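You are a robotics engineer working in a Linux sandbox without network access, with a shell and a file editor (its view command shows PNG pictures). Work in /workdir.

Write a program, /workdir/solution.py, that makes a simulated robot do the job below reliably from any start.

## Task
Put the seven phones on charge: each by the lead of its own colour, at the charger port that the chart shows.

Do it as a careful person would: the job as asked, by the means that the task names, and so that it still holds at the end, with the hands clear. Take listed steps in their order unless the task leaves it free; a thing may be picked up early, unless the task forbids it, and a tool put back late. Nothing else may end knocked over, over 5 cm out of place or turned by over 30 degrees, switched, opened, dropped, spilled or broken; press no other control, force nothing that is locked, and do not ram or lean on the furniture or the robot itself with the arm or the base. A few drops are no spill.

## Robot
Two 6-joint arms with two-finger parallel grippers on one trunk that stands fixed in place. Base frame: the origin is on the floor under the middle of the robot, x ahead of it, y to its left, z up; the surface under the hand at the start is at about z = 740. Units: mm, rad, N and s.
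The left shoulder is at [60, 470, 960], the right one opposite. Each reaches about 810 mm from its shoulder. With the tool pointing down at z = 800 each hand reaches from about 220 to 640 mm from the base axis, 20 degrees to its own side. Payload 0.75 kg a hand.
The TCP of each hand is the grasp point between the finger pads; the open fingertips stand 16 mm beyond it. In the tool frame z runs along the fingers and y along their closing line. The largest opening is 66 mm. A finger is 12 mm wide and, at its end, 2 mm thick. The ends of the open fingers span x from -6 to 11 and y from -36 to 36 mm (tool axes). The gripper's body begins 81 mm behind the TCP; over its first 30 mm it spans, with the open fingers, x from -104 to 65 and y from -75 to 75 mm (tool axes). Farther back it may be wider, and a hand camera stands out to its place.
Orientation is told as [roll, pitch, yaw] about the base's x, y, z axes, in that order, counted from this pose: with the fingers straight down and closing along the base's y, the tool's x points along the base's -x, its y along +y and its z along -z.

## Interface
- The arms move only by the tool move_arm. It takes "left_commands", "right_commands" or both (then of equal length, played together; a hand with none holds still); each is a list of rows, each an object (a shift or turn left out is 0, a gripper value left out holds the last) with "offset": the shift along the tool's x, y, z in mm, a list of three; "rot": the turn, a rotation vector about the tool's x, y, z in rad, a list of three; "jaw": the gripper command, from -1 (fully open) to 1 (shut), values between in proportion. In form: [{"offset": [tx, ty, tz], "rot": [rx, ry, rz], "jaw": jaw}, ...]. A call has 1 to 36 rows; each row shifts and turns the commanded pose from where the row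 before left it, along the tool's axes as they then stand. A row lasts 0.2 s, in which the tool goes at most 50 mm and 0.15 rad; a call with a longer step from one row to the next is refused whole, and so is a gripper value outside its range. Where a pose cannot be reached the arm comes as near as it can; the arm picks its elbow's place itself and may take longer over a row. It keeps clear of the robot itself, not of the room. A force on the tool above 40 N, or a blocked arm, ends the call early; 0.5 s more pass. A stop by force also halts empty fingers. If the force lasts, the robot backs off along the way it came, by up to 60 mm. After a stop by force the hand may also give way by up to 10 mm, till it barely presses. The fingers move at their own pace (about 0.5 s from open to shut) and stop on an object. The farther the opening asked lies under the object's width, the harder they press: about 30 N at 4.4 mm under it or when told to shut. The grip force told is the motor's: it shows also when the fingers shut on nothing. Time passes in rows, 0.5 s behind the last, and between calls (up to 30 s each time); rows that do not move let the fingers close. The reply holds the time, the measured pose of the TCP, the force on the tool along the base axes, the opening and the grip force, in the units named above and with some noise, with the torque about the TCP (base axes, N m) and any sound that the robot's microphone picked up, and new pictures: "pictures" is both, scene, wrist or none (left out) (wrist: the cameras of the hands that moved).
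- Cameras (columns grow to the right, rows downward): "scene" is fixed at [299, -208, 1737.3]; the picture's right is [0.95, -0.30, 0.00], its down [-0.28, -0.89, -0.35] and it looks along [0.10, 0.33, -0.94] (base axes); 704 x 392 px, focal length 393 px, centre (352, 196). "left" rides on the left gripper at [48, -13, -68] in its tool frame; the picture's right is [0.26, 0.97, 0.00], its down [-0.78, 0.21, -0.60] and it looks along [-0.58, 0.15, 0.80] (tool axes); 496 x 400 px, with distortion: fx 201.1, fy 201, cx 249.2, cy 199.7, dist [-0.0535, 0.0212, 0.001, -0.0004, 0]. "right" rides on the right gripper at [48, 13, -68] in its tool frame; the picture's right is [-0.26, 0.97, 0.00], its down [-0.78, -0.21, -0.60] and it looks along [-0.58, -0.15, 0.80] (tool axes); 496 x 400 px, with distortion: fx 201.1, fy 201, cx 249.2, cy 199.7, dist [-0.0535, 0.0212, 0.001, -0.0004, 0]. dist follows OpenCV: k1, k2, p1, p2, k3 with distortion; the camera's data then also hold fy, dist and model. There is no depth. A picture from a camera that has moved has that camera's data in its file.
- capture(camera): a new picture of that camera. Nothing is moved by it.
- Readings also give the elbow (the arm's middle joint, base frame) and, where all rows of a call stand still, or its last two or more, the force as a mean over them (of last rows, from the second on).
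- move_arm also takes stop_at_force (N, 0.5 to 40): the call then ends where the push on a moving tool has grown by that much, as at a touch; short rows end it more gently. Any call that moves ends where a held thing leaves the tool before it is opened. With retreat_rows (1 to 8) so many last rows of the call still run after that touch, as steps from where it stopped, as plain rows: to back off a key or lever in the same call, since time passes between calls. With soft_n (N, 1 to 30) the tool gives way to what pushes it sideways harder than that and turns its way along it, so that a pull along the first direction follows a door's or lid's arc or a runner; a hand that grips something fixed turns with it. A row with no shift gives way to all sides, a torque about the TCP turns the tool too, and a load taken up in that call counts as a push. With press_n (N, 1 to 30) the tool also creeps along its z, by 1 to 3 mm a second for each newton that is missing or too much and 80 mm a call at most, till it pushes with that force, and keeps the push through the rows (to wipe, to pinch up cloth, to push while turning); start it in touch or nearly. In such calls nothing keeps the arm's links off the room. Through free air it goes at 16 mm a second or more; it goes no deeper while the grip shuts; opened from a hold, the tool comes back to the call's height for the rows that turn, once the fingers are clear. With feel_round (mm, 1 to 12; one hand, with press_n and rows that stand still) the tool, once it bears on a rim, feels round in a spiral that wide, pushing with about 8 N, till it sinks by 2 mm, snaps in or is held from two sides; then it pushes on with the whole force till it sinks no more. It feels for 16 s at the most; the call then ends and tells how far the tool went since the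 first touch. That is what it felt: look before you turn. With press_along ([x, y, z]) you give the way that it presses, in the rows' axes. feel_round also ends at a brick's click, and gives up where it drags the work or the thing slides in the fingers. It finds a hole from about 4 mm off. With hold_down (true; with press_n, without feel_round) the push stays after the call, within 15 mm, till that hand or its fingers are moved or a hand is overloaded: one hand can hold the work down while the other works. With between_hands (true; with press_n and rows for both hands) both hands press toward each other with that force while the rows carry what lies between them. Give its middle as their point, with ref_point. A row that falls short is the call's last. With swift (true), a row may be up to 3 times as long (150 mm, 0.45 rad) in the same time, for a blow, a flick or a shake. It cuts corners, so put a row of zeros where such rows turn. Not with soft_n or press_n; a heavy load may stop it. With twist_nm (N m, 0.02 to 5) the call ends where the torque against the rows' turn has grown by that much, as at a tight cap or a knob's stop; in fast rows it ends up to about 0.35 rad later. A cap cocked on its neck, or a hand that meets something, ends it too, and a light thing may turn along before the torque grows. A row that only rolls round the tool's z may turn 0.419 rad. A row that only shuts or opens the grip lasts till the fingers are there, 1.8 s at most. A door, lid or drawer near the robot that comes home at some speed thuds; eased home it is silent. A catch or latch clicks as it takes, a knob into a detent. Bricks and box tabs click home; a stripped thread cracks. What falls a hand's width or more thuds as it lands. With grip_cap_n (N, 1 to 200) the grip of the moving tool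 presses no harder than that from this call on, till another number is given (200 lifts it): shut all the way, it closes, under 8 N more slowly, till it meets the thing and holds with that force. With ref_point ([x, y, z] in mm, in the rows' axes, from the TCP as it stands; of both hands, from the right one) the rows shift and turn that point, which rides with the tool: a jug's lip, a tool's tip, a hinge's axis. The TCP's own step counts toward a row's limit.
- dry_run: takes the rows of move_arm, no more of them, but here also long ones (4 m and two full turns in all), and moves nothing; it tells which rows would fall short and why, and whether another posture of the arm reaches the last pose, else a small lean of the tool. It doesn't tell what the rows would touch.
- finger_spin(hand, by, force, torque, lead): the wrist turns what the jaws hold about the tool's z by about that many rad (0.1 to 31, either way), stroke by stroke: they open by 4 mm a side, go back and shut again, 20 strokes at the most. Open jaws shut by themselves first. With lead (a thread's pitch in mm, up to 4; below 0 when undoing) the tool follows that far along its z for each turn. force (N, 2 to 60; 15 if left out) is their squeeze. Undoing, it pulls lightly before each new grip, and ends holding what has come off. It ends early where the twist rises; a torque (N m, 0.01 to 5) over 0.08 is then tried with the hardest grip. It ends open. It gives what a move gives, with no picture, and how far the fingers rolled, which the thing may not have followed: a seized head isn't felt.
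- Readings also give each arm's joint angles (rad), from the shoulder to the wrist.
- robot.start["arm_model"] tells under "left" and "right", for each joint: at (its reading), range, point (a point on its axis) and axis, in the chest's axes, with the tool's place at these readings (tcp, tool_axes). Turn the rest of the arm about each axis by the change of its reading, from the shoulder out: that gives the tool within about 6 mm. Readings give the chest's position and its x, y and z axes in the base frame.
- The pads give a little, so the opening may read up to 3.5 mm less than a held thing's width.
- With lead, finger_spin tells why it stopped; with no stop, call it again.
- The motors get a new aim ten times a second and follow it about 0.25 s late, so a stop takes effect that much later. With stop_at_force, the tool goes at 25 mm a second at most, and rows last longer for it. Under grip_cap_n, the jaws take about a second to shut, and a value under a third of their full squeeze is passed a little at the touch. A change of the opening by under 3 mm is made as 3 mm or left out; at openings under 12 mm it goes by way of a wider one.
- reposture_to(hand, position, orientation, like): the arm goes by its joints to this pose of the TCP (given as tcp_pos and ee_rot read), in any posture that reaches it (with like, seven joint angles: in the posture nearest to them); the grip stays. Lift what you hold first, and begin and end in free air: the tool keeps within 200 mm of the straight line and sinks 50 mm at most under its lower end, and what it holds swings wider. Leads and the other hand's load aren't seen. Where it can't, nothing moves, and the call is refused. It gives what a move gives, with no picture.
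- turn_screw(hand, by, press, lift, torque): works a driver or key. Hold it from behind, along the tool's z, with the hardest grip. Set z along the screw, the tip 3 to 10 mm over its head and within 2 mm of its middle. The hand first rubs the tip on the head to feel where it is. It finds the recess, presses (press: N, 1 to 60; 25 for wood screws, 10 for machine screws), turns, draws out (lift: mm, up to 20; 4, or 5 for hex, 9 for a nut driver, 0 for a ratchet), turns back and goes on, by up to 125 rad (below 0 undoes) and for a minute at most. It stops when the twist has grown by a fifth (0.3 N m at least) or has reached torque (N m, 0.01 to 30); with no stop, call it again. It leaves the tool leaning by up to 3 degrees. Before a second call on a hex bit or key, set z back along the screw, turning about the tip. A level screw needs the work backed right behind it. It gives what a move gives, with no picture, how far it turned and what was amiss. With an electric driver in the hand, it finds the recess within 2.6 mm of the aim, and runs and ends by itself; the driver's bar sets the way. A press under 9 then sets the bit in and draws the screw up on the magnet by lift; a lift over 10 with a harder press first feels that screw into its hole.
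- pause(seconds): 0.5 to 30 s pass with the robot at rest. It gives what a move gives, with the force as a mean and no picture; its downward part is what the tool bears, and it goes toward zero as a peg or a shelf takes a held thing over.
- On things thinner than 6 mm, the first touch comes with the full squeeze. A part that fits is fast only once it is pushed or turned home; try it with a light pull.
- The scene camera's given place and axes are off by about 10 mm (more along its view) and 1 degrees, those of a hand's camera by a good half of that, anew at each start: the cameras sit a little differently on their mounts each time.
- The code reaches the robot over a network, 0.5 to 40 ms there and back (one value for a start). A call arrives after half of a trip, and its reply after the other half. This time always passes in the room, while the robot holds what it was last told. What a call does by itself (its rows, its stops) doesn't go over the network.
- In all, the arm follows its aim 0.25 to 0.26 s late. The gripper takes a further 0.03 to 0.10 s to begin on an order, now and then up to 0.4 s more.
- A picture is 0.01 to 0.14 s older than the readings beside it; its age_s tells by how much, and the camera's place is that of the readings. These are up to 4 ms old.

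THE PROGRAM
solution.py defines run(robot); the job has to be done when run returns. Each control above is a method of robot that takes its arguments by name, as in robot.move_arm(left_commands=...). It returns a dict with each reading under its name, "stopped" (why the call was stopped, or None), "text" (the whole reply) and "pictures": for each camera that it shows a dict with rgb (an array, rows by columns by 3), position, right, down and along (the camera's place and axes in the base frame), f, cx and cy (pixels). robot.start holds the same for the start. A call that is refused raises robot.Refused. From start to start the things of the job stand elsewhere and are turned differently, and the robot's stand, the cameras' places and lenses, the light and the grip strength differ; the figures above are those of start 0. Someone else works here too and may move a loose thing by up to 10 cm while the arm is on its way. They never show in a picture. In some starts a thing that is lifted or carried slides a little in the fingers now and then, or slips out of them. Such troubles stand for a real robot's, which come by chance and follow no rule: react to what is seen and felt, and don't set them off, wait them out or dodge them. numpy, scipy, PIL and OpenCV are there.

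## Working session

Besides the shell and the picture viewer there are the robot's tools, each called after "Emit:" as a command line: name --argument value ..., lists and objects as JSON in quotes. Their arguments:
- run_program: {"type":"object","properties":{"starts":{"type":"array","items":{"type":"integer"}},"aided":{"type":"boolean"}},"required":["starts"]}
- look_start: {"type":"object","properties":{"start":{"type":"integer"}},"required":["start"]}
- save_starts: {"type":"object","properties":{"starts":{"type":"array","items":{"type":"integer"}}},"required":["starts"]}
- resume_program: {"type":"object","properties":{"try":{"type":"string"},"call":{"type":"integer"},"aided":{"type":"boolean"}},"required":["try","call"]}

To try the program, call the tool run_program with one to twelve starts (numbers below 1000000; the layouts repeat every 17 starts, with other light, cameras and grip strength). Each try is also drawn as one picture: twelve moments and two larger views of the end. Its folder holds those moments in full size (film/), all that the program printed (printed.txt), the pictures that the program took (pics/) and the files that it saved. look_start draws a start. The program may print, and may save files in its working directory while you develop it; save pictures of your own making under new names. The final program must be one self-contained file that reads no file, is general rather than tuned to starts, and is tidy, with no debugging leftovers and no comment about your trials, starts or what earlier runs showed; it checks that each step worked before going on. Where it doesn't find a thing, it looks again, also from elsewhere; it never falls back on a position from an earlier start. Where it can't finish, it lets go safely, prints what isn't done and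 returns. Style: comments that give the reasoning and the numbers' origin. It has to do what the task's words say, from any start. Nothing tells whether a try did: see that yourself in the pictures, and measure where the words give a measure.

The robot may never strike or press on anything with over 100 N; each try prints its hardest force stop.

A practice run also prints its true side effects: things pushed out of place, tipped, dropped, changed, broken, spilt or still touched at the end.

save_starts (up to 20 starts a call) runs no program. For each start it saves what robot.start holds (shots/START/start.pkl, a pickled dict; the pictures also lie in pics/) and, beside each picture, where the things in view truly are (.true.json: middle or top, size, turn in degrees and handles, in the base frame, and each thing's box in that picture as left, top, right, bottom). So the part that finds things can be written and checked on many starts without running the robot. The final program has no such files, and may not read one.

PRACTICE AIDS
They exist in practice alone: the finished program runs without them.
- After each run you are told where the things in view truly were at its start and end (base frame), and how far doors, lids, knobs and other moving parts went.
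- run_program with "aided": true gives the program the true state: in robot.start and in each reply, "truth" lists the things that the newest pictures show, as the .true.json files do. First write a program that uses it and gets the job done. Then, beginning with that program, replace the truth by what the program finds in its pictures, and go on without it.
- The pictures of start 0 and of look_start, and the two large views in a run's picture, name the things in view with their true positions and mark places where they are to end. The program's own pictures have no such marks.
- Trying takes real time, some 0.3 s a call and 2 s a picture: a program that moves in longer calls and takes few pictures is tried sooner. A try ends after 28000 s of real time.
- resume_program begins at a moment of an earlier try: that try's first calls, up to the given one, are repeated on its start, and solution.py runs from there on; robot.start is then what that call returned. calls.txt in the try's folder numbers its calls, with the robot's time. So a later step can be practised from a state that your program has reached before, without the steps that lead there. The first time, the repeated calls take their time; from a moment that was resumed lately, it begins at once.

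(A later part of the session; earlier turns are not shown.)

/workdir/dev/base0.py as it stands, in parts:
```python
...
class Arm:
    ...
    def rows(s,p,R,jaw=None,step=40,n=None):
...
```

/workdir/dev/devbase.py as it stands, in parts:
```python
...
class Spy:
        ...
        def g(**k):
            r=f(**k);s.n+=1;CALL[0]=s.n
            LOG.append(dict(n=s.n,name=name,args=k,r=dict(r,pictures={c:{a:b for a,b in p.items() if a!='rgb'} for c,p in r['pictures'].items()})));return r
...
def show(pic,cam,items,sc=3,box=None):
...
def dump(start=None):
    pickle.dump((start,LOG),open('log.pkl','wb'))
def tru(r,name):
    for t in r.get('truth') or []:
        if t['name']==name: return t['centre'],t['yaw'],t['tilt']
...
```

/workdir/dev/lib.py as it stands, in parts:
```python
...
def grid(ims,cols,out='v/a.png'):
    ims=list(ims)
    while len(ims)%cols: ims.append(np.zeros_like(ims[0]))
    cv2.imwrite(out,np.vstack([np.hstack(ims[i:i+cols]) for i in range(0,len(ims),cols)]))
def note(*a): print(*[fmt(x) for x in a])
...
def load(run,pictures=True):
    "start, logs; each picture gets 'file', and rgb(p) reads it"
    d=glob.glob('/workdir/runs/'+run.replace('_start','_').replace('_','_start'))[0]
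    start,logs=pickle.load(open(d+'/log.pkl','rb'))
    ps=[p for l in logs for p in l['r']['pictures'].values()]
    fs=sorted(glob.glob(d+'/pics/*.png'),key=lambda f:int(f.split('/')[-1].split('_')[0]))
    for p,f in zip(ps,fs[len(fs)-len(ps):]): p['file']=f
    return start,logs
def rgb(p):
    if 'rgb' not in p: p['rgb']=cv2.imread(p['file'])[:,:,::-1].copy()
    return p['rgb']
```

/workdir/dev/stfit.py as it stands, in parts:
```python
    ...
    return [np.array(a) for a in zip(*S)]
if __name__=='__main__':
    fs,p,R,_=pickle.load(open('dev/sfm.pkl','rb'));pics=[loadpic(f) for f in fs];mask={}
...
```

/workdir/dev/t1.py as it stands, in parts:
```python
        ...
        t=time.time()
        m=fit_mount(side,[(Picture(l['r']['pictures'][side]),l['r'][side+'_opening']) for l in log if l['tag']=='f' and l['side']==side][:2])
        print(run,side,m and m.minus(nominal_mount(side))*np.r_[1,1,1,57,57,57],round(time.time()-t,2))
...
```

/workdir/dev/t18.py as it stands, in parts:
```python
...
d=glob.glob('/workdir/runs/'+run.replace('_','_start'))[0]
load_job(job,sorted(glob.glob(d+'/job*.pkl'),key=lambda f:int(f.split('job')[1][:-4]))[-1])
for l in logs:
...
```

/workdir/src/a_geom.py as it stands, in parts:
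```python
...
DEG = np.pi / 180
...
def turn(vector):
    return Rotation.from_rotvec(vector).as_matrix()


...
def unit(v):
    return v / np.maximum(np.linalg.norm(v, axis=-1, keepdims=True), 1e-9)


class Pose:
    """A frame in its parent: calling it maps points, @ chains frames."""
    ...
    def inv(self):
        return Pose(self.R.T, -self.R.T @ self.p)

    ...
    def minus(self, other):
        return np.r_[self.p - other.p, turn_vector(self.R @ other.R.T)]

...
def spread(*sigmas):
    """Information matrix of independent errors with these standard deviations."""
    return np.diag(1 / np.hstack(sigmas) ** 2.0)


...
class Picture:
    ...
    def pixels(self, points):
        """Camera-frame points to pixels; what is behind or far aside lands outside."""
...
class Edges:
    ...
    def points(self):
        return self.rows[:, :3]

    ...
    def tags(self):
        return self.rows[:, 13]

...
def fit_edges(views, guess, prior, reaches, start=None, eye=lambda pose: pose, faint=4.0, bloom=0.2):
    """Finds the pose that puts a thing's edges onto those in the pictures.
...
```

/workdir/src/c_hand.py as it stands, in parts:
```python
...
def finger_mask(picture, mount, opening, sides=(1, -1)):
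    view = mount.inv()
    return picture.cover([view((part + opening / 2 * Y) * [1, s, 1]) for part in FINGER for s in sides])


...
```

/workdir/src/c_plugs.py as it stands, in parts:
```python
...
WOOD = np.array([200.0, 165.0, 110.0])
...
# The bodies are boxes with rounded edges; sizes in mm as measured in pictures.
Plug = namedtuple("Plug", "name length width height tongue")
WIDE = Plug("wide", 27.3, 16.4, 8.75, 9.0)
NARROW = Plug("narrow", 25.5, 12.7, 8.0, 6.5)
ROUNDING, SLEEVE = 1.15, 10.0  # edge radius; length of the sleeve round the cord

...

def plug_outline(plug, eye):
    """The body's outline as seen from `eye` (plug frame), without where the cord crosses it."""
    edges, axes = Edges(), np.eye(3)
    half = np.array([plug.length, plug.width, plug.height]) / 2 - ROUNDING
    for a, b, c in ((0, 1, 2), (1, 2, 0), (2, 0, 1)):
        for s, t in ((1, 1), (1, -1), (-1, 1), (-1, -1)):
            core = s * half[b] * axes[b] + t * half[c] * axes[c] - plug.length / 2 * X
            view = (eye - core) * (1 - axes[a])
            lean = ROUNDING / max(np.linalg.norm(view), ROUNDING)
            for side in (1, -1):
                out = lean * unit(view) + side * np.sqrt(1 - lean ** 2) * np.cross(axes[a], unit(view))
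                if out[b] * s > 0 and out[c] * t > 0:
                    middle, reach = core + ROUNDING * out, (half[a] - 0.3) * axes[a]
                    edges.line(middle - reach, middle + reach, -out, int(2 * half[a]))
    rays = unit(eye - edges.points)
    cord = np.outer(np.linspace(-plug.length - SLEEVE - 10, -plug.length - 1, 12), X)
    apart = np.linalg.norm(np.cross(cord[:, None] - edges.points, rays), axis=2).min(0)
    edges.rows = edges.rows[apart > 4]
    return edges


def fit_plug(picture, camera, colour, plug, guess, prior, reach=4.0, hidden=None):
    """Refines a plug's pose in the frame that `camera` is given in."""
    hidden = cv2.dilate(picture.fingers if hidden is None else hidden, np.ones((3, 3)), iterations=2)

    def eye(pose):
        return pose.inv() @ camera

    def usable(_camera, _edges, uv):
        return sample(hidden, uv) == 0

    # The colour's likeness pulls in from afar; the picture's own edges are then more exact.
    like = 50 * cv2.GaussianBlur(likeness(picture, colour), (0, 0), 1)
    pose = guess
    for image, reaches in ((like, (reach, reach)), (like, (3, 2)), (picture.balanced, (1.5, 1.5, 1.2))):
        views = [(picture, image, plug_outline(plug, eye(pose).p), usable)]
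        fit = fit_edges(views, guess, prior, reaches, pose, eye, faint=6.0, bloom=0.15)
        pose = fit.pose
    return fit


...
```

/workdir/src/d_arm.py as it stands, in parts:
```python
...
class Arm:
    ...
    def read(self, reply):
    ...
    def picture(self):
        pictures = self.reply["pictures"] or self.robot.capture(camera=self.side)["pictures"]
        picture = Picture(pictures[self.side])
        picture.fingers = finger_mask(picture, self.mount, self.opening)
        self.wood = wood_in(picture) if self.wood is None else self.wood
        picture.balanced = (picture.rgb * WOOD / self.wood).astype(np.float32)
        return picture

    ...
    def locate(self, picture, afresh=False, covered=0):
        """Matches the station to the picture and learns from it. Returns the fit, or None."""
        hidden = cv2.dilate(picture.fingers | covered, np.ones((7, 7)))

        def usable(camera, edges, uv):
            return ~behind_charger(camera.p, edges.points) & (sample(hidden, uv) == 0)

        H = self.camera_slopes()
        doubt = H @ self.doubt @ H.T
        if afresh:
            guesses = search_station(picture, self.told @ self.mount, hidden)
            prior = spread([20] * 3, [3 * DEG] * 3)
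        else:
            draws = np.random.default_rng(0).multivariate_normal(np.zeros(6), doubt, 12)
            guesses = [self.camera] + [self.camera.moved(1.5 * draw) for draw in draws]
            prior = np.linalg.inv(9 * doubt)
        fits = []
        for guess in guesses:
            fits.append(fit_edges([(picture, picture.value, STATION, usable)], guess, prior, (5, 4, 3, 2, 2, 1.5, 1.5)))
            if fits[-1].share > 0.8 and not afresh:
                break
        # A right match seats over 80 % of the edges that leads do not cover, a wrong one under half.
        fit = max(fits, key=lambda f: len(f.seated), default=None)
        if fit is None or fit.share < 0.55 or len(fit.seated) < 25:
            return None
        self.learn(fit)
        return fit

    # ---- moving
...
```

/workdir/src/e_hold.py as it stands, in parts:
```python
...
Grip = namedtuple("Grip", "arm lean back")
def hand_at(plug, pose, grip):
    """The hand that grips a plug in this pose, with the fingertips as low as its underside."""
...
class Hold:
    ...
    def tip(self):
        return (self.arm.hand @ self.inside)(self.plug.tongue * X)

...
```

View /workdir/v/a.png

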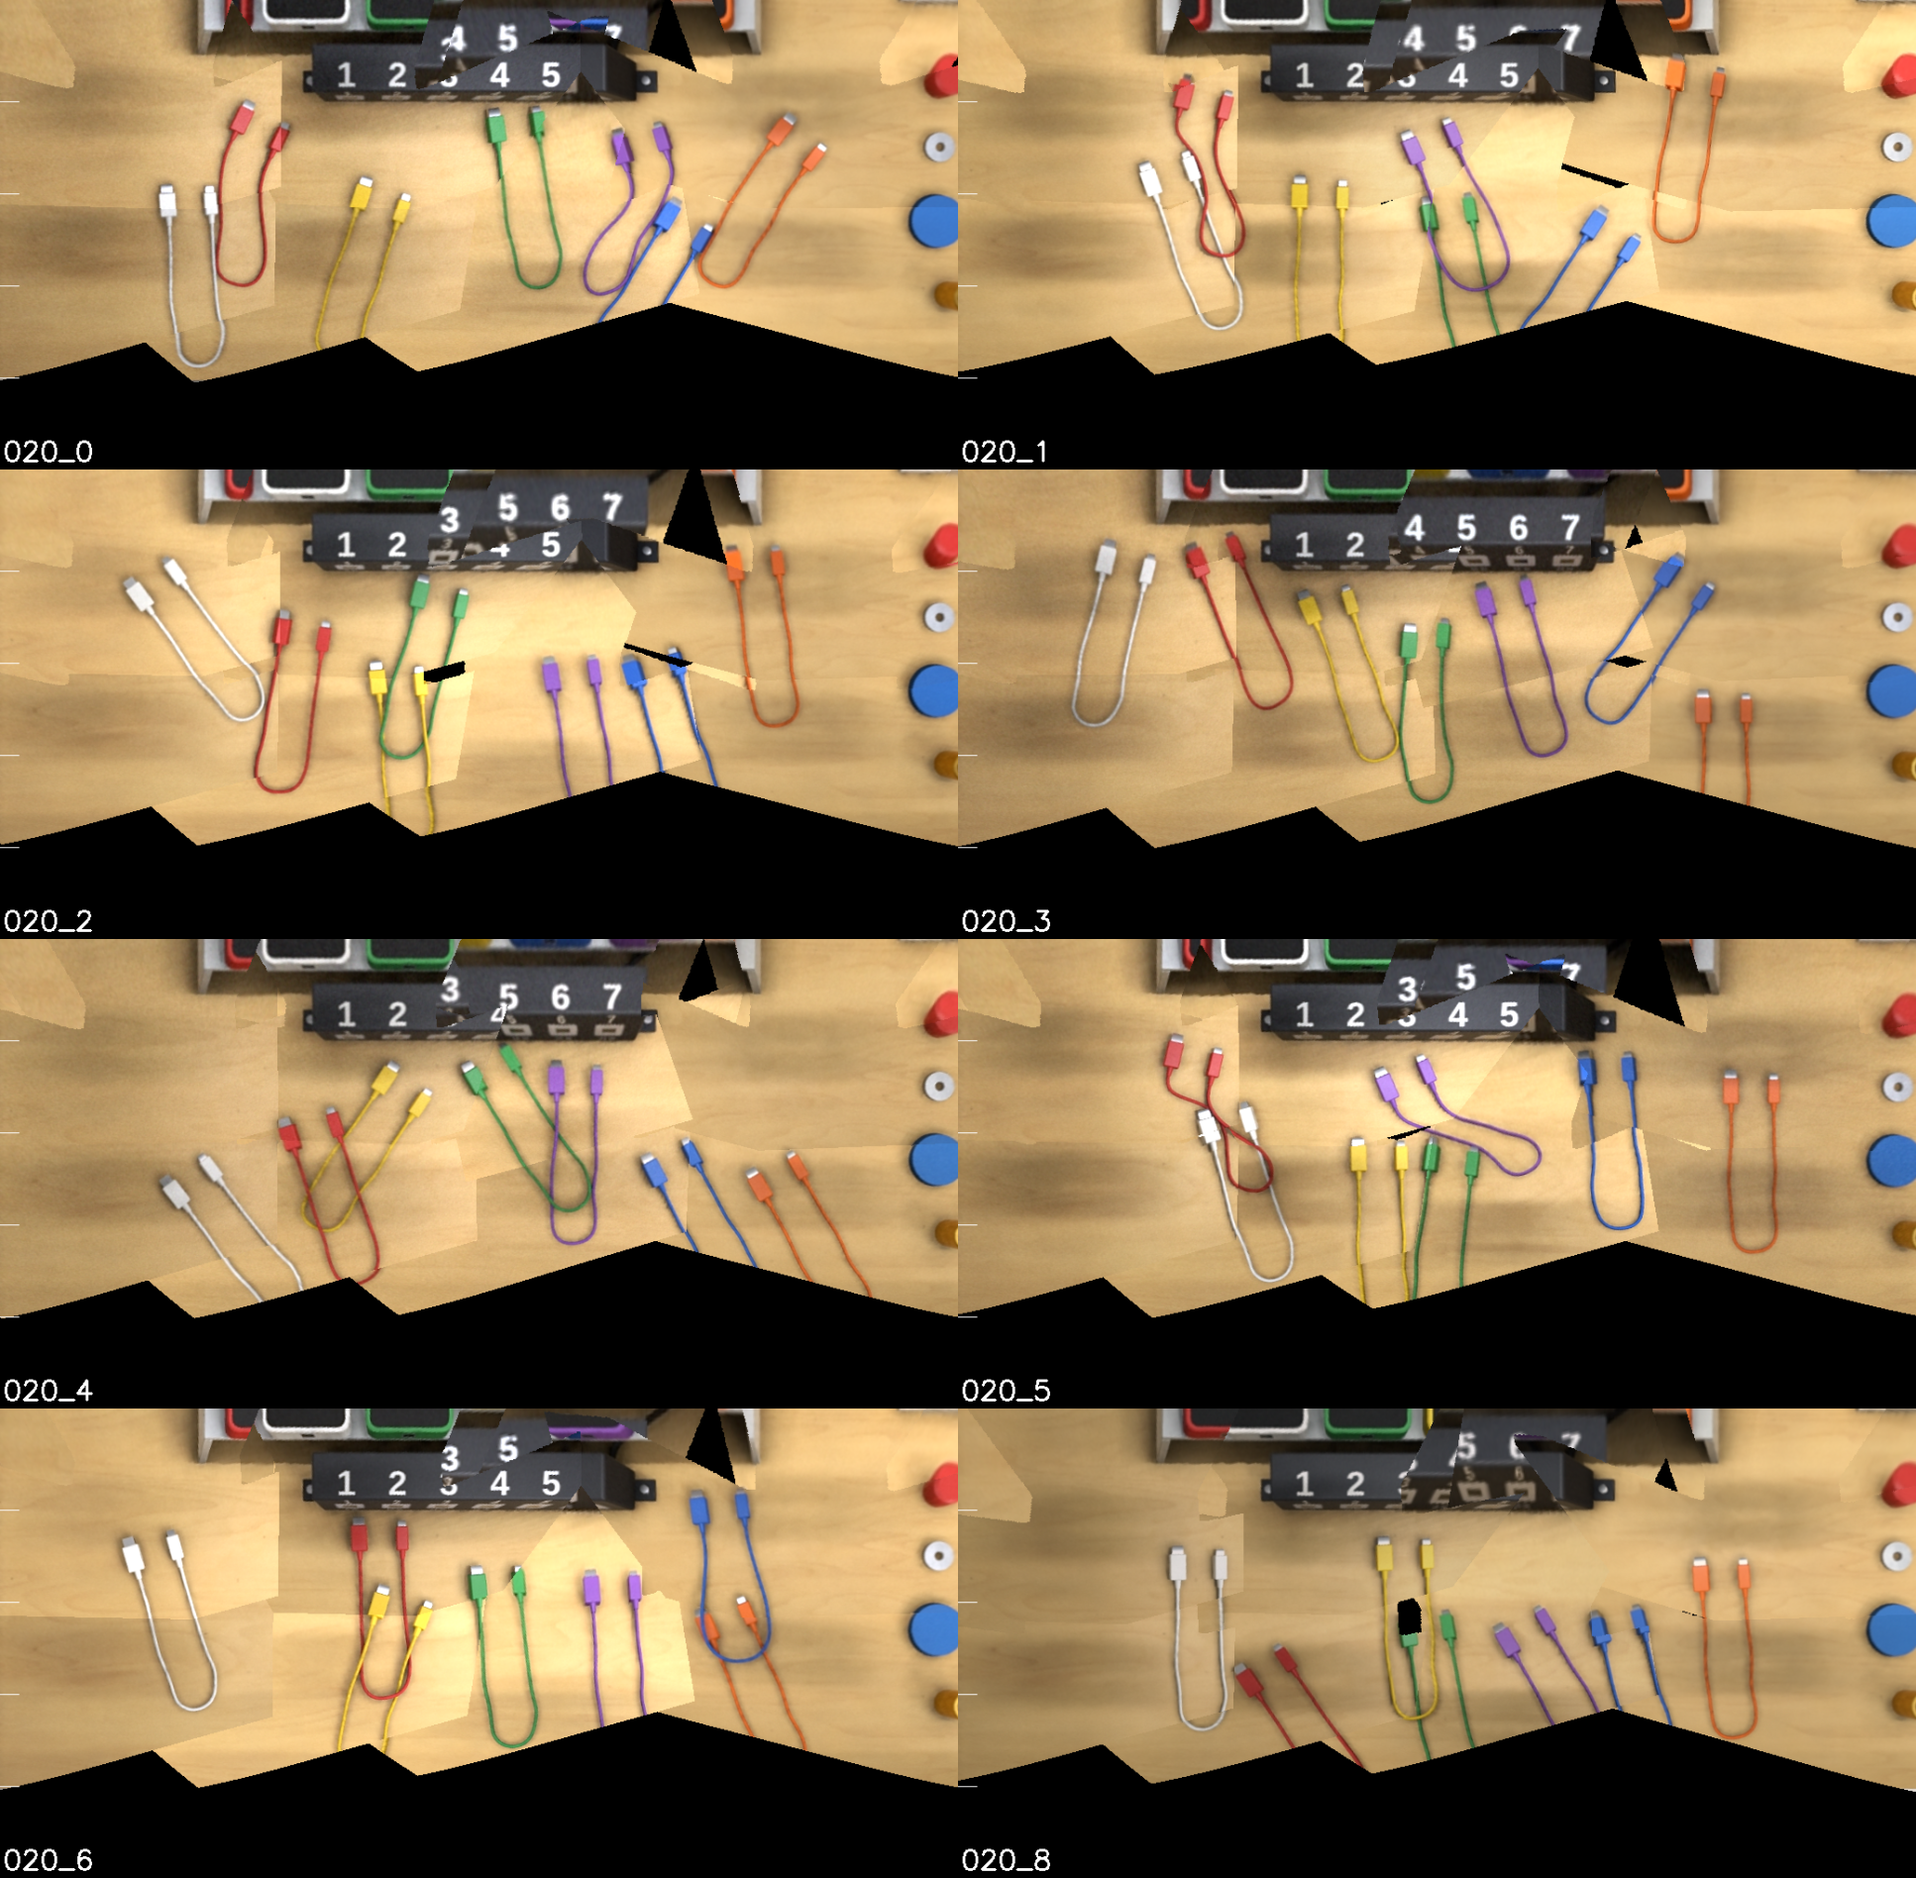

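```bash
cd /workdir; cp -r src old/src_020; cat dev/pushes.py; cat dev/t20.py; cat dev/n.sh; cat dev/snaps.py; for s in 0 1 2 3 4 5 6 8; do echo == $s; awk '/=====/{w=($3=="white")} w' runs/020_start$s/notes.txt | grep -E "=====|measure|relaxed|grip" | head -9 | cut -c1-120; done
```

```text
import sys,re,glob,numpy as np
def vec(s): return [np.array(v.split(),float) for v in re.findall(r'\[([-\d. e]+)\]',s)]
for name in sys.argv[1:]:
  for run in sorted(glob.glob('/workdir/runs/'+name.replace('_','_start')+'*')):
    who='';seq=[];arm='';last=None;ms=''
    for l in open(run+'/notes.txt'):
        w=l.split()
        if len(w)<2: continue
        if w[1]=='=====': who=' '.join(w[2:4])
        if w[1]=='grip' and len(w)>4: arm=w[4][0]+w[5][:2]
        if w[1]=='measure': ms=w[2]
        if w[1]=='feel': last=vec(l)[0]
        if w[1]=='push':
            v=vec(l);seq.append((float(w[2]),v[0],v[1]))
        elif seq and w[1]!='push':
            print(run[-10:].replace('start',''),w[0],who,arm,ms,'t%.1f'%last[0],' '.join('%.1f/%d'%(s[1][0],np.linalg.norm(s[2])) for s in seq),'yz',seq[-1][1][1:].round(1),'|',w[1],('%.1f'%vec(l)[0][0]) if w[1]=='relaxed' else '',end=' ');seq=[];pend=1
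        if w[1] in('sitting','MISSED','TROUBLE') and globals().get('pend'):
            print(w[1],('%.1f'%vec(l)[0][0]) if w[1]=='sitting' else '');pend=0
exec(open('/workdir/dev/lib.py').read())
out=[]
for s in(0,3,8,11):
    st=pickle.load(open(f'shots/{s}/start.pkl','rb'));p=Picture(st['pictures']['scene'])
    x,y=np.meshgrid(np.arange(900,-100,-2.),np.arange(900,-800,-2.),indexing='ij');P=np.stack([x,y,np.full_like(x,740)],-1)
    uv=p.pixels(p.told.inv()(P));im=(sample(p.rgb,uv)*p.inside(uv)[...,None])[:,:,::-1].astype(np.uint8).copy()
    for gx in(0,100,200,300,500): cv2.line(im,(0,(900-gx)//2),(850,(900-gx)//2),(255,255,0),1);cv2.putText(im,str(gx),(0,(900-gx)//2),0,.5,(255,255,255))
    for gy in(600,0,-400): cv2.line(im,((900-gy)//2,0),((900-gy)//2,500),(255,255,0),1)
    out.append(im)
grid(out,2,'/workdir/v/a.png')
#!/bin/bash
# dev/n.sh run_start from:to ...
r=$(ls -d /workdir/runs/${1/_/_start} | head -1); shift
for a in "$@"; do awk -v a=${a%:*} -v b=${a#*:} '{n=substr($1,2)+0} n>=a&&n<=b' $r/notes.txt | grep -v " gap \| down " | cut -c1-${W:-125}; echo; done
import sys,glob,cv2,numpy as np
run=glob.glob('/workdir/runs/'+sys.argv[1].replace('_','_start'))[0]
a,b=(int(sys.argv[2]),int(sys.argv[3])) if len(sys.argv)>3 else (0,9999)
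ims=[cv2.imread(f) for f in sorted(glob.glob(run+'/snaps/*.png')) if a<=int(f.split('/')[-1][:4])<=b]
cols=int(sys.argv[4]) if len(sys.argv)>4 else 6
while len(ims)%cols: ims.append(np.zeros_like(ims[0]))
cv2.imwrite('/workdir/v/a.png',np.vstack([np.hstack(ims[i:i+cols]) for i in range(0,len(ims),cols)]))
== 0
#102 ===== white narrow 19.46
#103   grip (3.17 11.46 left 15.00 15)
#113   measure 0.93 38 [-0.81  0.16  0.91  0.07 -3.48 -0.72] 13.20
#114   measure 0.86 37 [-0.68 -0.11  0.8   0.28 -4.65 -1.13] 13.20
#142   relaxed [ 1.55  0.03 -5.93] [ 5.2 -4.1 -3.1] False False
#144   measure 0.79 33 [ 0.69 -0.04  1.43  0.25 -5.92 -0.25] 12.80
#166   relaxed [ 8.52 -0.07 -0.29] [-0.8 -0.4  8.1] True True
#171 ===== white wide 22.65
#172   grip (14 0.75 left 25.00 15)
== 1
#269 ===== white narrow 31.07
#270   grip (14 8.33 left 30.00 15)
#280   measure 0.95 39 [-2.09 -0.13 -0.68 -0.27  2.86 -0.26] 12.00
#281   measure 0.95 39 [-0.46 -0.05  0.31 -0.09 -0.38 -0.13] 12.30
#302   relaxed [ 5.1  -0.64 -0.34] [-9.   2.7  5. ] True True
#306 ===== white wide 33.99
#307   grip (14 0.22 left 30.00 15)
#317   measure 0.88 44 [ 0.88 -0.39  0.96 -0.21 -5.65 -1.12] 15.80
#318   measure 0.98 49 [-1.43  0.16 -1.04  0.13  5.44  1.51] 15.80
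== 2
#438 ===== white narrow 48.58
#439   grip (14 0.30 left 30.00 15)
#449   measure 1.00 41 [-0.71 -0.03 -1.5  -0.25  4.65 -0.07] 11.90
#450   measure 1.00 41 [-0.04 -0.03  0.06 -0.38 -0.09 -0.06] 11.90
#468   relaxed [ 6.34  0.27 -0.67] [-5.9  0.3  6.1] True True
#472 ===== white wide 51.98
#473   grip (13.40 0.12 left 30.00 15)
#483   measure 0.86 43 [ 0.76 -0.49  1.14 -0.33 -4.56 -0.66] 15.80
#484   measure 0.90 46 [-0.7  -0.12  0.29 -0.26 -0.04 -0.05] 15.80
== 3
#587 ===== white narrow 62.26
#588   grip (14 1.68 left 15.00 15)
#598   measure 0.93 37 [-0.01 -0.16  0.57  0.22  0.11  0.85] 12.00
#599   measure 0.85 33 [ 1.96 -0.21  0.76  0.06 -1.97 -0.48] 12.00
#620   relaxed [ 6.81  0.06 -0.16] [-5.8  1.1  4. ] True True
#624 ===== white wide 65.62
#625   grip (14 1.30 left 20.00 15)
#635   measure 0.94 48 [ 0.95 -0.15 -0.6   0.65  0.67  0.71] 16.00
#636   measure 0.81 42 [ 0.34  0.1  -0.23  0.33  0.65  0.24] 16.00
== 4
#277 ===== white narrow 30.48
#278   grip (14 0.34 left 30.00 15)
#288   measure 0.95 41 [-0.53 -0.08  0.3  -0.48 -3.01  0.12] 12.00
#289   measure 0.95 41 [-0.34 -0.03  0.14  0.03 -0.49  0.  ] 12.00
#309   relaxed [ 5.39  0.27 -0.16] [-3.3 -1.6  5.5] True True
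#313 ===== white wide 33.75
#314   grip (14 0.82 left 25.00 15)
#324   measure 0.98 51 [-0.03 -0.02 -1.03 -0.07  2.89  0.81] 16.00
#325   measure 0.87 45 [-0.22 -0.04  0.14  0.2  -0.29 -0.01] 16.00
== 5
#29 ===== white narrow 14.84
#31   grip (14 0.30 left 30.00 15)
#41   measure 0.95 42 [-0.6  -0.15  0.67 -0.05 -8.21 -0.02] 11.70
#42   measure 0.95 42 [-0.36 -0.09  0.4  -0.02 -0.45 -0.2 ] 11.70
#62   relaxed [ 6.14 -0.26 -0.71] [-11.6   2.3   8.4] True True
#66 ===== white wide 17.91
#67   grip (14 1.54 left 25.00 15)
#77   measure 0.85 47 [-1.47 -0.06 -3.47 -0.24  3.57 -0.46] 15.90
#78   measure 0.94 50 [ 0.28  0.04 -0.3  -0.05  2.36  0.41] 15.90
== 6
#222 ===== white narrow 48.75
#223   grip (12.27 1.53 left 15.00 15)
#233   measure 0.81 35 [-0.92 -0.26 -1.1   0.1  -3.58 -0.11] 11.80
#234   measure 0.84 36 [-0.18 -0.1   0.2   0.02 -0.13 -0.3 ] 11.80
#254   relaxed [-0.06 -0.58 -4.16] [ 0.4 -1.4  1.7] False False
#256   measure 0.93 40 [-0.33 -0.18  0.63  0.11 -1.55 -0.66] 11.80
#277   relaxed [-0.49 -0.86 -3.38] [-1.7 -0.9 -0.7] False False
#279   measure 0.91 39 [-0.34 -0.16  0.45  0.1  -1.73 -0.48] 11.80
#299   relaxed [ 0.15 -0.83 -3.23] [-0.4 -1.1  0.9] False False
== 8
#29 ===== white narrow 14.12
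#31   grip (14 1.72 left 15.00 15)
#41   measure 1.00 42 [-0.09 -0.05 -0.08  0.34 -3.75  0.27] 11.80
#42   measure 0.98 41 [-0.11 -0.    0.1   0.23  0.08  0.03] 11.80
#61   relaxed [ 5.42 -0.02 -0.57] [-7.2  1.4  4.7] True True
#65 ===== white wide 17.01
#66   grip (14 0.18 left 30.00 15)
#76   measure 0.98 53 [-0.35 -0.04 -0.38  0.84 -0.41  0.78] 15.80
#77   measure 0.92 49 [ 0.31  0.04 -0.18  0.44  0.36  0.04] 15.80
```

```bash
cd /workdir; cat > dev/t21.py <<'E'
# dataset of in-hand pictures
exec(open('/workdir/dev/lib.py').read())
import re
D=[]
for run in sys.argv[1:]:
    start,logs=load(run);d=glob.glob('runs/'+run.replace('_','_start'))[0];L={l['n']:l for l in logs}
    js=sorted(glob.glob(d+'/job*.pkl'));J=pickle.load(open(js[0],'rb'))
    k=0
    for line in open(d+'/notes.txt'):
        w=line.split()
        if len(w)<2: continue
        if w[1]=='=====': who=w[2:4];k=0
        if w[1]=='grip' and len(w)>4: g=(w[4],float(w[5]),int(w[6][:-1]))
        if w[1]=='measure':
            n=int(w[0][1:]);k+=1;l=L[n]
            if g[0] not in l['r']['pictures'] or k>3: continue
            p=l['r']['pictures'][g[0]];a=J['arms'][g[0]]
            D.append(dict(run=run,n=n,k=k,colour=who[0],plug=who[1],grip=g,pic=p,opening=l['r'][g[0]+'_opening'],mount=a['mount'],wood=a['wood'],truth=tru(l['r'],f'{who[1]} {who[0]} plug')))
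pickle.dump(D,open('dev/inhand.pkl','wb'));print(len(D))
E
python dev/t21.py 020_0 020_1 020_2 020_3 020_4 020_5 020_6 020_8
cat > dev/t22.py <<'E'
exec(open('/workdir/dev/lib.py').read())
D=pickle.load(open('dev/inhand.pkl','rb'));ims=[]
def prep(d):
    rgb(d['pic']);p=Picture(d['pic']);m=Pose(*d['mount']);p.fingers=finger_mask(p,m,d['opening']);p.balanced=(p.rgb*WOOD/d['wood']).astype(np.float32)
    plug=WIDE if d['plug']=='wide' else NARROW;pose=Pose(p=[0,0,plug.height/2])
    inside=hand_at(plug,pose,Grip(None,d['grip'][1]*DEG,d['grip'][2])).inv()@pose
    return p,m,plug,inside,finger_mask(p,m,d['opening'],[np.sign(m.p[1])])
if __name__=='__main__':
  for d in D:
    if d['colour']!=sys.argv[1] or d['k']!=2: continue
    p,m,plug,inside,near=prep(d)
    u=p.pixels(m.inv()(inside([-8,0,0])));im=cv2.getRectSubPix(p.rgb[:,:,::-1].astype(np.uint8),(100,100),(float(u[0]),float(u[1])))[::-1,::-1]
    im=cv2.resize(im,None,fx=3.2,fy=3.2,interpolation=cv2.INTER_CUBIC);cv2.putText(im,f"{d['run']} {d['n']} {d['plug'][0]} {d['grip'][1]}",(3,14),0,.5,(0,255,255),1);ims.append(im)
  grid(ims[:24],6)
E
python dev/t22.py white
```

```text
242
```

View /workdir/v/a.png

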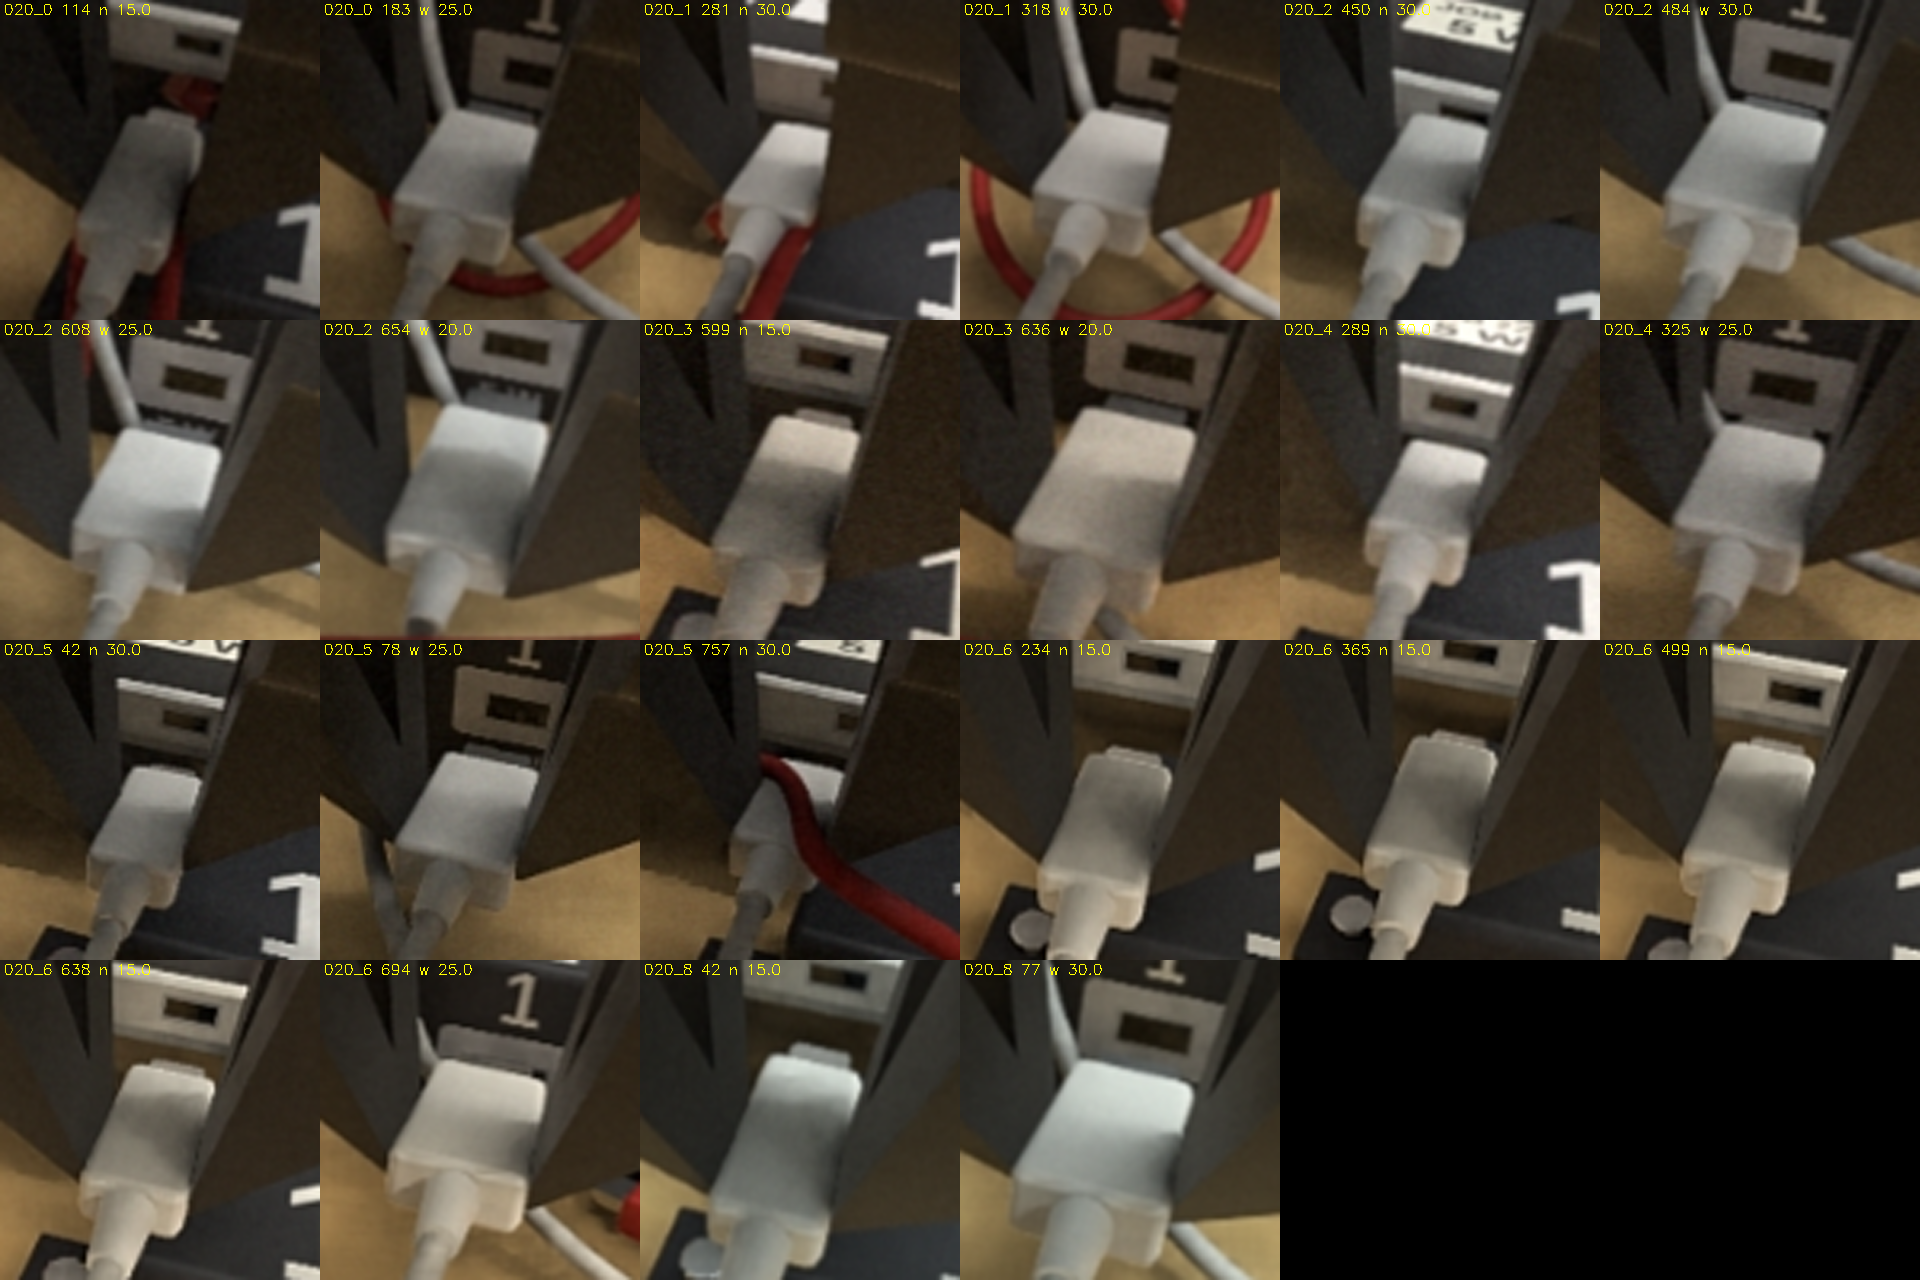

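```bash
cd /workdir; python - <<'E'
import re
s=open('src/c_plugs.py').read()
s=s.replace('''Plug = namedtuple("Plug", "name length width height tongue")
WIDE = Plug("wide", 27.3, 16.4, 8.75, 9.0)
NARROW = Plug("narrow", 25.5, 12.7, 8.0, 6.5)
''','''Plug = namedtuple("Plug", "name length width height tongue tongue_width tongue_height")
WIDE = Plug("wide", 27.3, 16.4, 8.75, 9.0, 12.0, 4.5)
NARROW = Plug("narrow", 25.5, 12.7, 8.0, 6.5, 8.3, 2.5)
ROOT, TIP = 1, 2  # tags of the edges where the tongue comes into view and where it ends
''')
s=s.replace('''def plug_outline(plug, eye):
    """The body's outline as seen from `eye` (plug frame), without where the cord crosses it."""''','''def plug_outline(plug, eye, without=None):
    """The outline as seen from `eye` (plug frame), less where the cord crosses it and less one tag."""''')
s=s.replace('''    rays = unit(eye - edges.points)
    cord = np.outer(np.linspace(-plug.length - SLEEVE - 10, -plug.length - 1, 12), X)
    apart = np.linalg.norm(np.cross(cord[:, None] - edges.points, rays), axis=2).min(0)
    edges.rows = edges.rows[apart > 4]
''','''    tip, half = np.array([plug.tongue, 0, plug.tongue_height / 2]), plug.tongue_width / 2
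    # Seen flatly from behind, the body hides the whole tongue.
    sight = tip + (eye - tip) * (plug.height / 2 - tip[2]) / max(eye[2] - tip[2], 1)
    if sight[0] > 0.7:
        edges.tags[(edges.points[:, 0] > -ROUNDING) & (abs(edges.points[:, 1] - sight[1]) < half)] = ROOT
        edges.line(tip - 0.9 * half * Y, tip + 0.9 * half * Y, -X, int(2 * half), tag=TIP)
    rays = unit(eye - edges.points)
    cord = np.outer(np.linspace(-plug.length - SLEEVE - 10, -plug.length - 1, 12), X)
    apart = np.linalg.norm(np.cross(cord[:, None] - edges.points, rays), axis=2).min(0)
    edges.rows = edges.rows[(apart > 4) & (edges.tags != without)]
''')
s=s.replace('''    pose = guess
    for image, reaches in ((like, (reach, reach)), (like, (3, 2)), (picture.balanced, (1.5, 1.5, 1.2))):
        views = [(picture, image, plug_outline(plug, eye(pose).p), usable)]
        fit = fit_edges(views, guess, prior, reaches, pose, eye, faint=6.0, bloom=0.15)
        pose = fit.pose
    return fit
''','''    fits = []
    # A bright tongue passes for part of a white body, a dull one does not; both are tried.
    for vague, exact in ((TIP, None), (ROOT, None)) if colour == "white" else ((TIP, TIP),):
        pose = guess
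        for image, reaches, without in ((like, (reach, reach), vague), (like, (3, 2), vague),
                                        (picture.balanced, (1.5, 1.5, 1.2), exact)):
            views = [(picture, image, plug_outline(plug, eye(pose).p, without), usable)]
            fit = fit_edges(views, guess, prior, reaches, pose, eye, faint=6.0, bloom=0.15)
            pose = fit.pose
        fits.append(fit)
    return max(fits, key=lambda fit: fit.share)
''')
open('src/c_plugs.py','w').write(s)
E
cat > dev/t23.py <<'E'
__name__='x';exec(open('/workdir/dev/t22.py').read())
old={};exec(''.join(open(f).read() for f in sorted(glob.glob('/workdir/old/src_020/[a-e]_*.py'))),old)
prior = spread(3, 0.3, 3, 1 * DEG, 5 * DEG, 1 * DEG)
def meas(F,p,m,c,plug,inside,near):
    fit=F(p,m,c,plug,inside,prior,hidden=near)
    if fit.share<.75:
        slips = [inside @ Pose(turn(pitch * DEG * Y), shift * X) for pitch in (-15, 0, 15) for shift in (-4, 4)]
        fit = max([fit] + [F(p,m,c,plug, slip, prior, 8, near) for slip in slips],key=lambda f: f.share)
    return F(p,m,c,plug,fit.pose,prior,hidden=near)
for d in D:
    if d['colour']!=sys.argv[1] or d['k']!=2: continue
    p,m,plug,inside,near=prep(d)
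    a=meas(old['fit_plug'],p,m,d['colour'],plug,inside,near);b=meas(fit_plug,p,m,d['colour'],plug,inside,near)
    note(d['run'],d['n'],plug.name,d['grip'][1],a.share,b.share,a.pose.inv()(b.pose(plug.tongue*X))-plug.tongue*X,(a.pose.inv()@b.pose).minus(Pose())[4]*57.3)
    im=show(p,m,[(plug,b.pose)],4,80);cv2.putText(im,f"{d['run']} {d['n']} {d['plug'][0]} {d['grip'][1]}",(3,14),0,.5,(0,255,255),1);ims.append(im)
grid(ims[:24],6)
E
python dev/t23.py white
```

```text
020_0 114 narrow 15.00 0.88 0.91 [-0.99  1.09 -3.95] 8.52
020_0 183 wide 25.00 1.00 1.00 [ 0.4  -0.01  0.1 ] -0.88
020_1 281 narrow 30.00 0.95 0.96 [ 0.09 -0.07  0.26] -1.00
020_1 318 wide 30.00 0.96 0.82 [ 0.06 -0.01 -0.01] -0.09
020_2 450 narrow 30.00 1.00 0.82 [-0.58  0.24 -0.8 ] 3.04
020_2 484 wide 30.00 0.90 0.78 [-0.8   1.21 -3.05] 6.12
020_2 608 wide 25.00 0.88 0.93 [-2.67  0.92 -2.8 ] 9.43
020_2 654 wide 20.00 0.92 0.71 [2.6  0.07 0.03] -7.86
020_3 599 narrow 15.00 0.87 0.88 [-2.69  0.27 -0.84] 4.17
020_3 636 wide 20.00 0.81 0.84 [ 0.11  0.06 -0.1 ] 0.17
020_4 289 narrow 30.00 0.93 0.88 [-0.42 -0.09  0.6 ] -2.16
020_4 325 wide 25.00 0.87 0.89 [ 1.38  0.58 -4.  ] 15.27
020_5 42 narrow 30.00 0.95 0.83 [-0.18 -0.02  0.15] -0.16
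020_5 78 wide 25.00 0.89 0.83 [ 0.29 -0.13  0.48] -2.04
020_5 757 narrow 30.00 0.86 0.86 [ 0.03  0.01 -0.01] -0.01
020_6 234 narrow 15.00 0.84 0.88 [-0.45  0.65 -3.18] 6.00
020_6 365 narrow 15.00 0.93 0.92 [-0.95  0.75 -2.89] 6.60
020_6 499 narrow 15.00 0.88 0.94 [-1.25  0.55 -2.09] 7.40
020_6 638 narrow 15.00 0.90 0.98 [-0.65  0.63 -2.3 ] 6.25
020_6 694 wide 25.00 0.96 0.90 [ 0.06  0.02 -0.13] 0.27
020_8 42 narrow 15.00 0.98 0.98 [-0.26  0.06 -0.26] 1.91
020_8 77 wide 30.00 0.92 0.74 [-0.08 -0.44  1.67] -3.02
```

View /workdir/v/a.png

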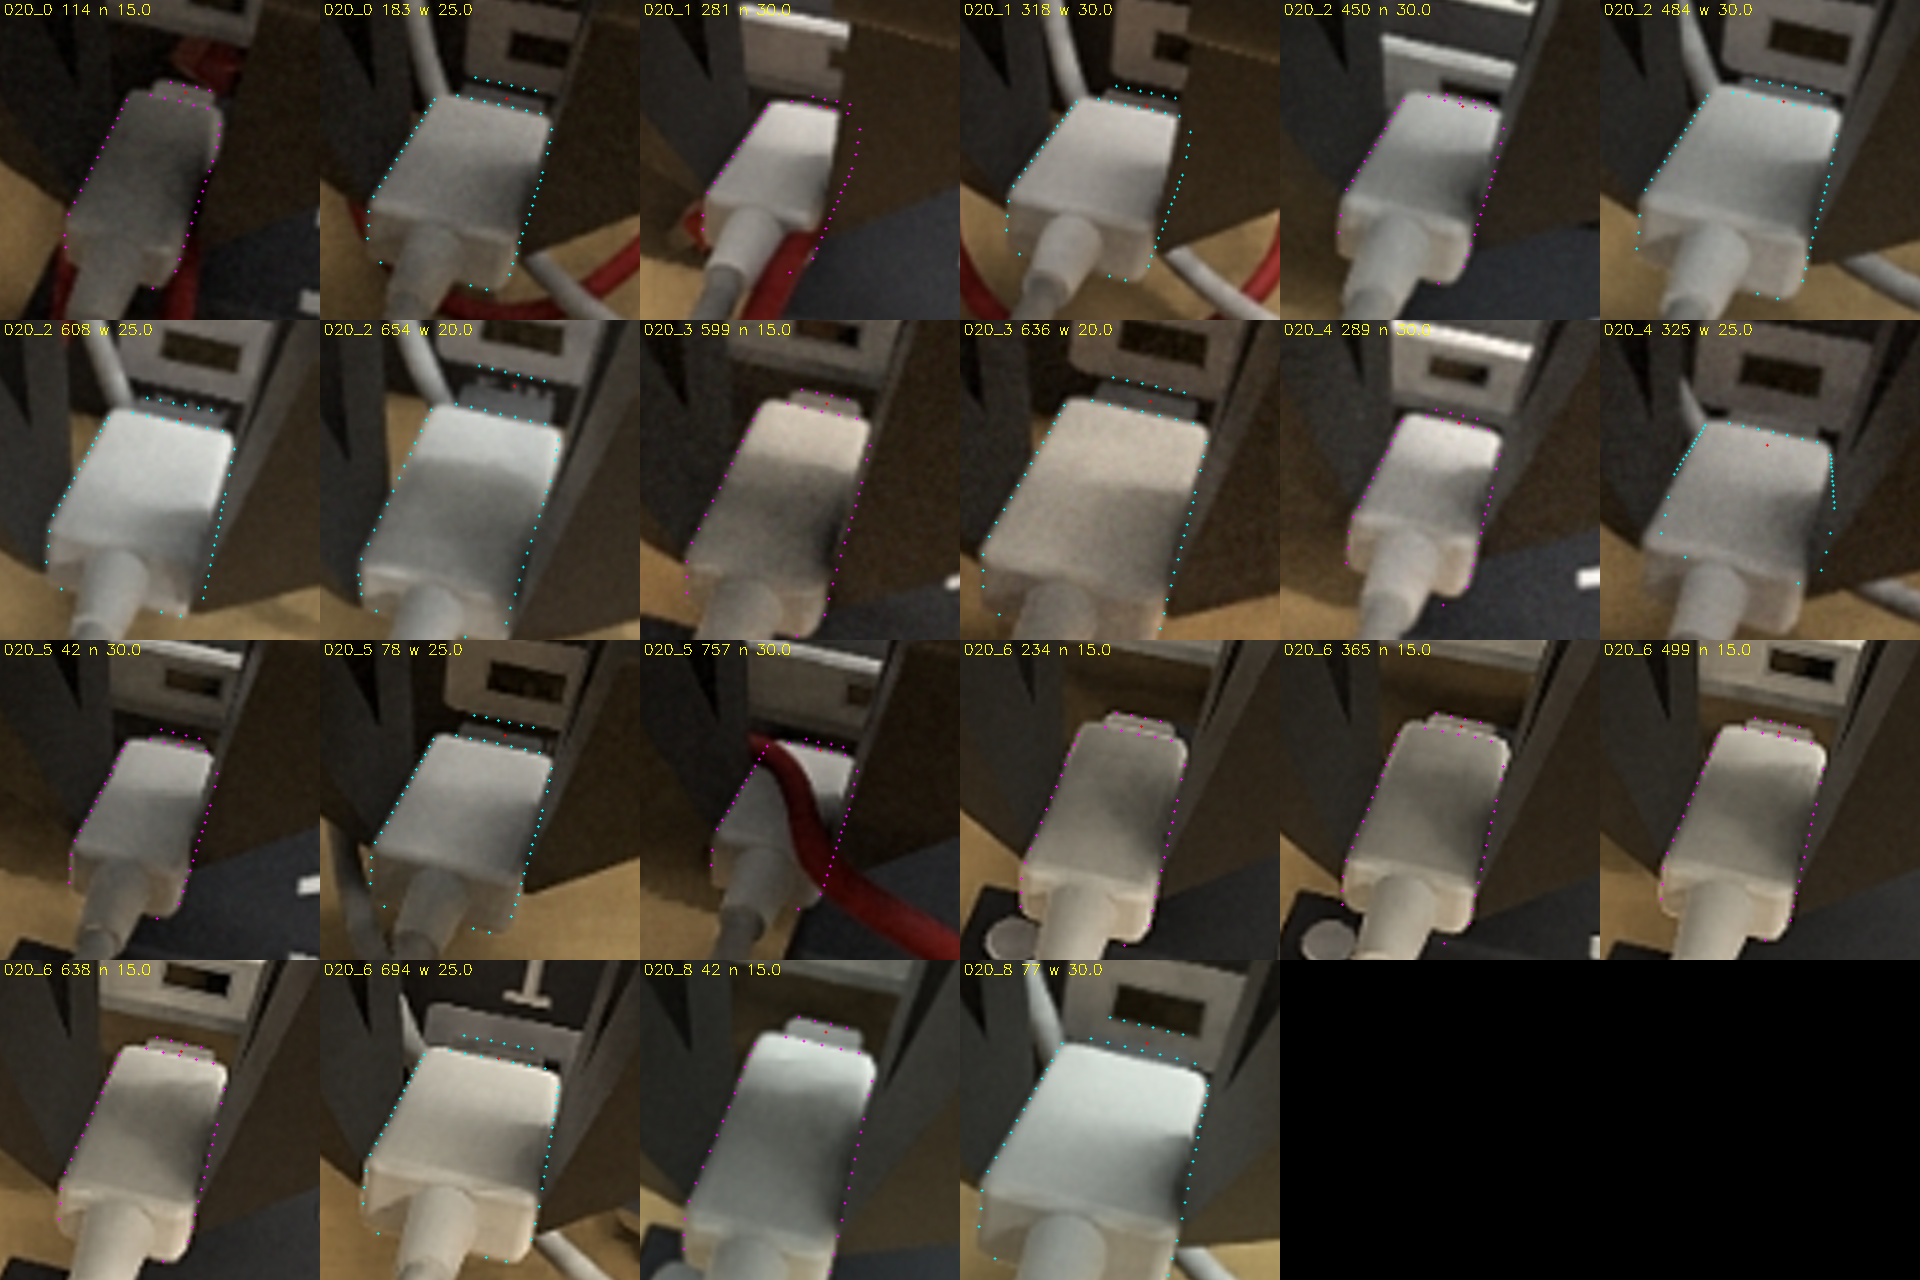

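```bash
cd /workdir; cat > dev/t24.py <<'E'
__name__='x';exec(open('/workdir/dev/t22.py').read())
prior = spread(3, 0.3, 3, 1 * DEG, 5 * DEG, 1 * DEG)
def meas(F,p,m,c,plug,inside,near):
    fit=F(p,m,c,plug,inside,prior,hidden=near)
    if fit.share<.75:
        slips = [inside @ Pose(turn(pitch * DEG * Y), shift * X) for pitch in (-15, 0, 15) for shift in (-4, 4)]
        fit = max([fit] + [F(p,m,c,plug, slip, prior, 8, near) for slip in slips],key=lambda f: f.share)
    return F(p,m,c,plug,fit.pose,prior,hidden=near)
R=[]
for d in D:
    if d['colour']=='white' or d['k']!=1: continue
    p,m,plug,inside,near=prep(d)
    b=meas(fit_plug,p,m,d['colour'],plug,inside,near)
    if b.share<.9: continue
    R.append((d['grip'][1],plug.name,show(p,m,[(plug,b.pose)],4,80),d))
R.sort(key=lambda r:(r[1],r[0]))
sel=[r for r in R if r[1]=='wide'];sel=sel[::max(1,len(sel)//12)][:12]+[r for r in R if r[1]=='narrow'][::3][:12]
for r in sel: cv2.putText(r[2],f"{r[3]['run']} {r[3]['n']} {r[1][0]} {r[0]}",(3,14),0,.5,(0,255,255),1)
grid([r[2] for r in sel],6)
E
python dev/t24.py
```

```text
(no output)
```

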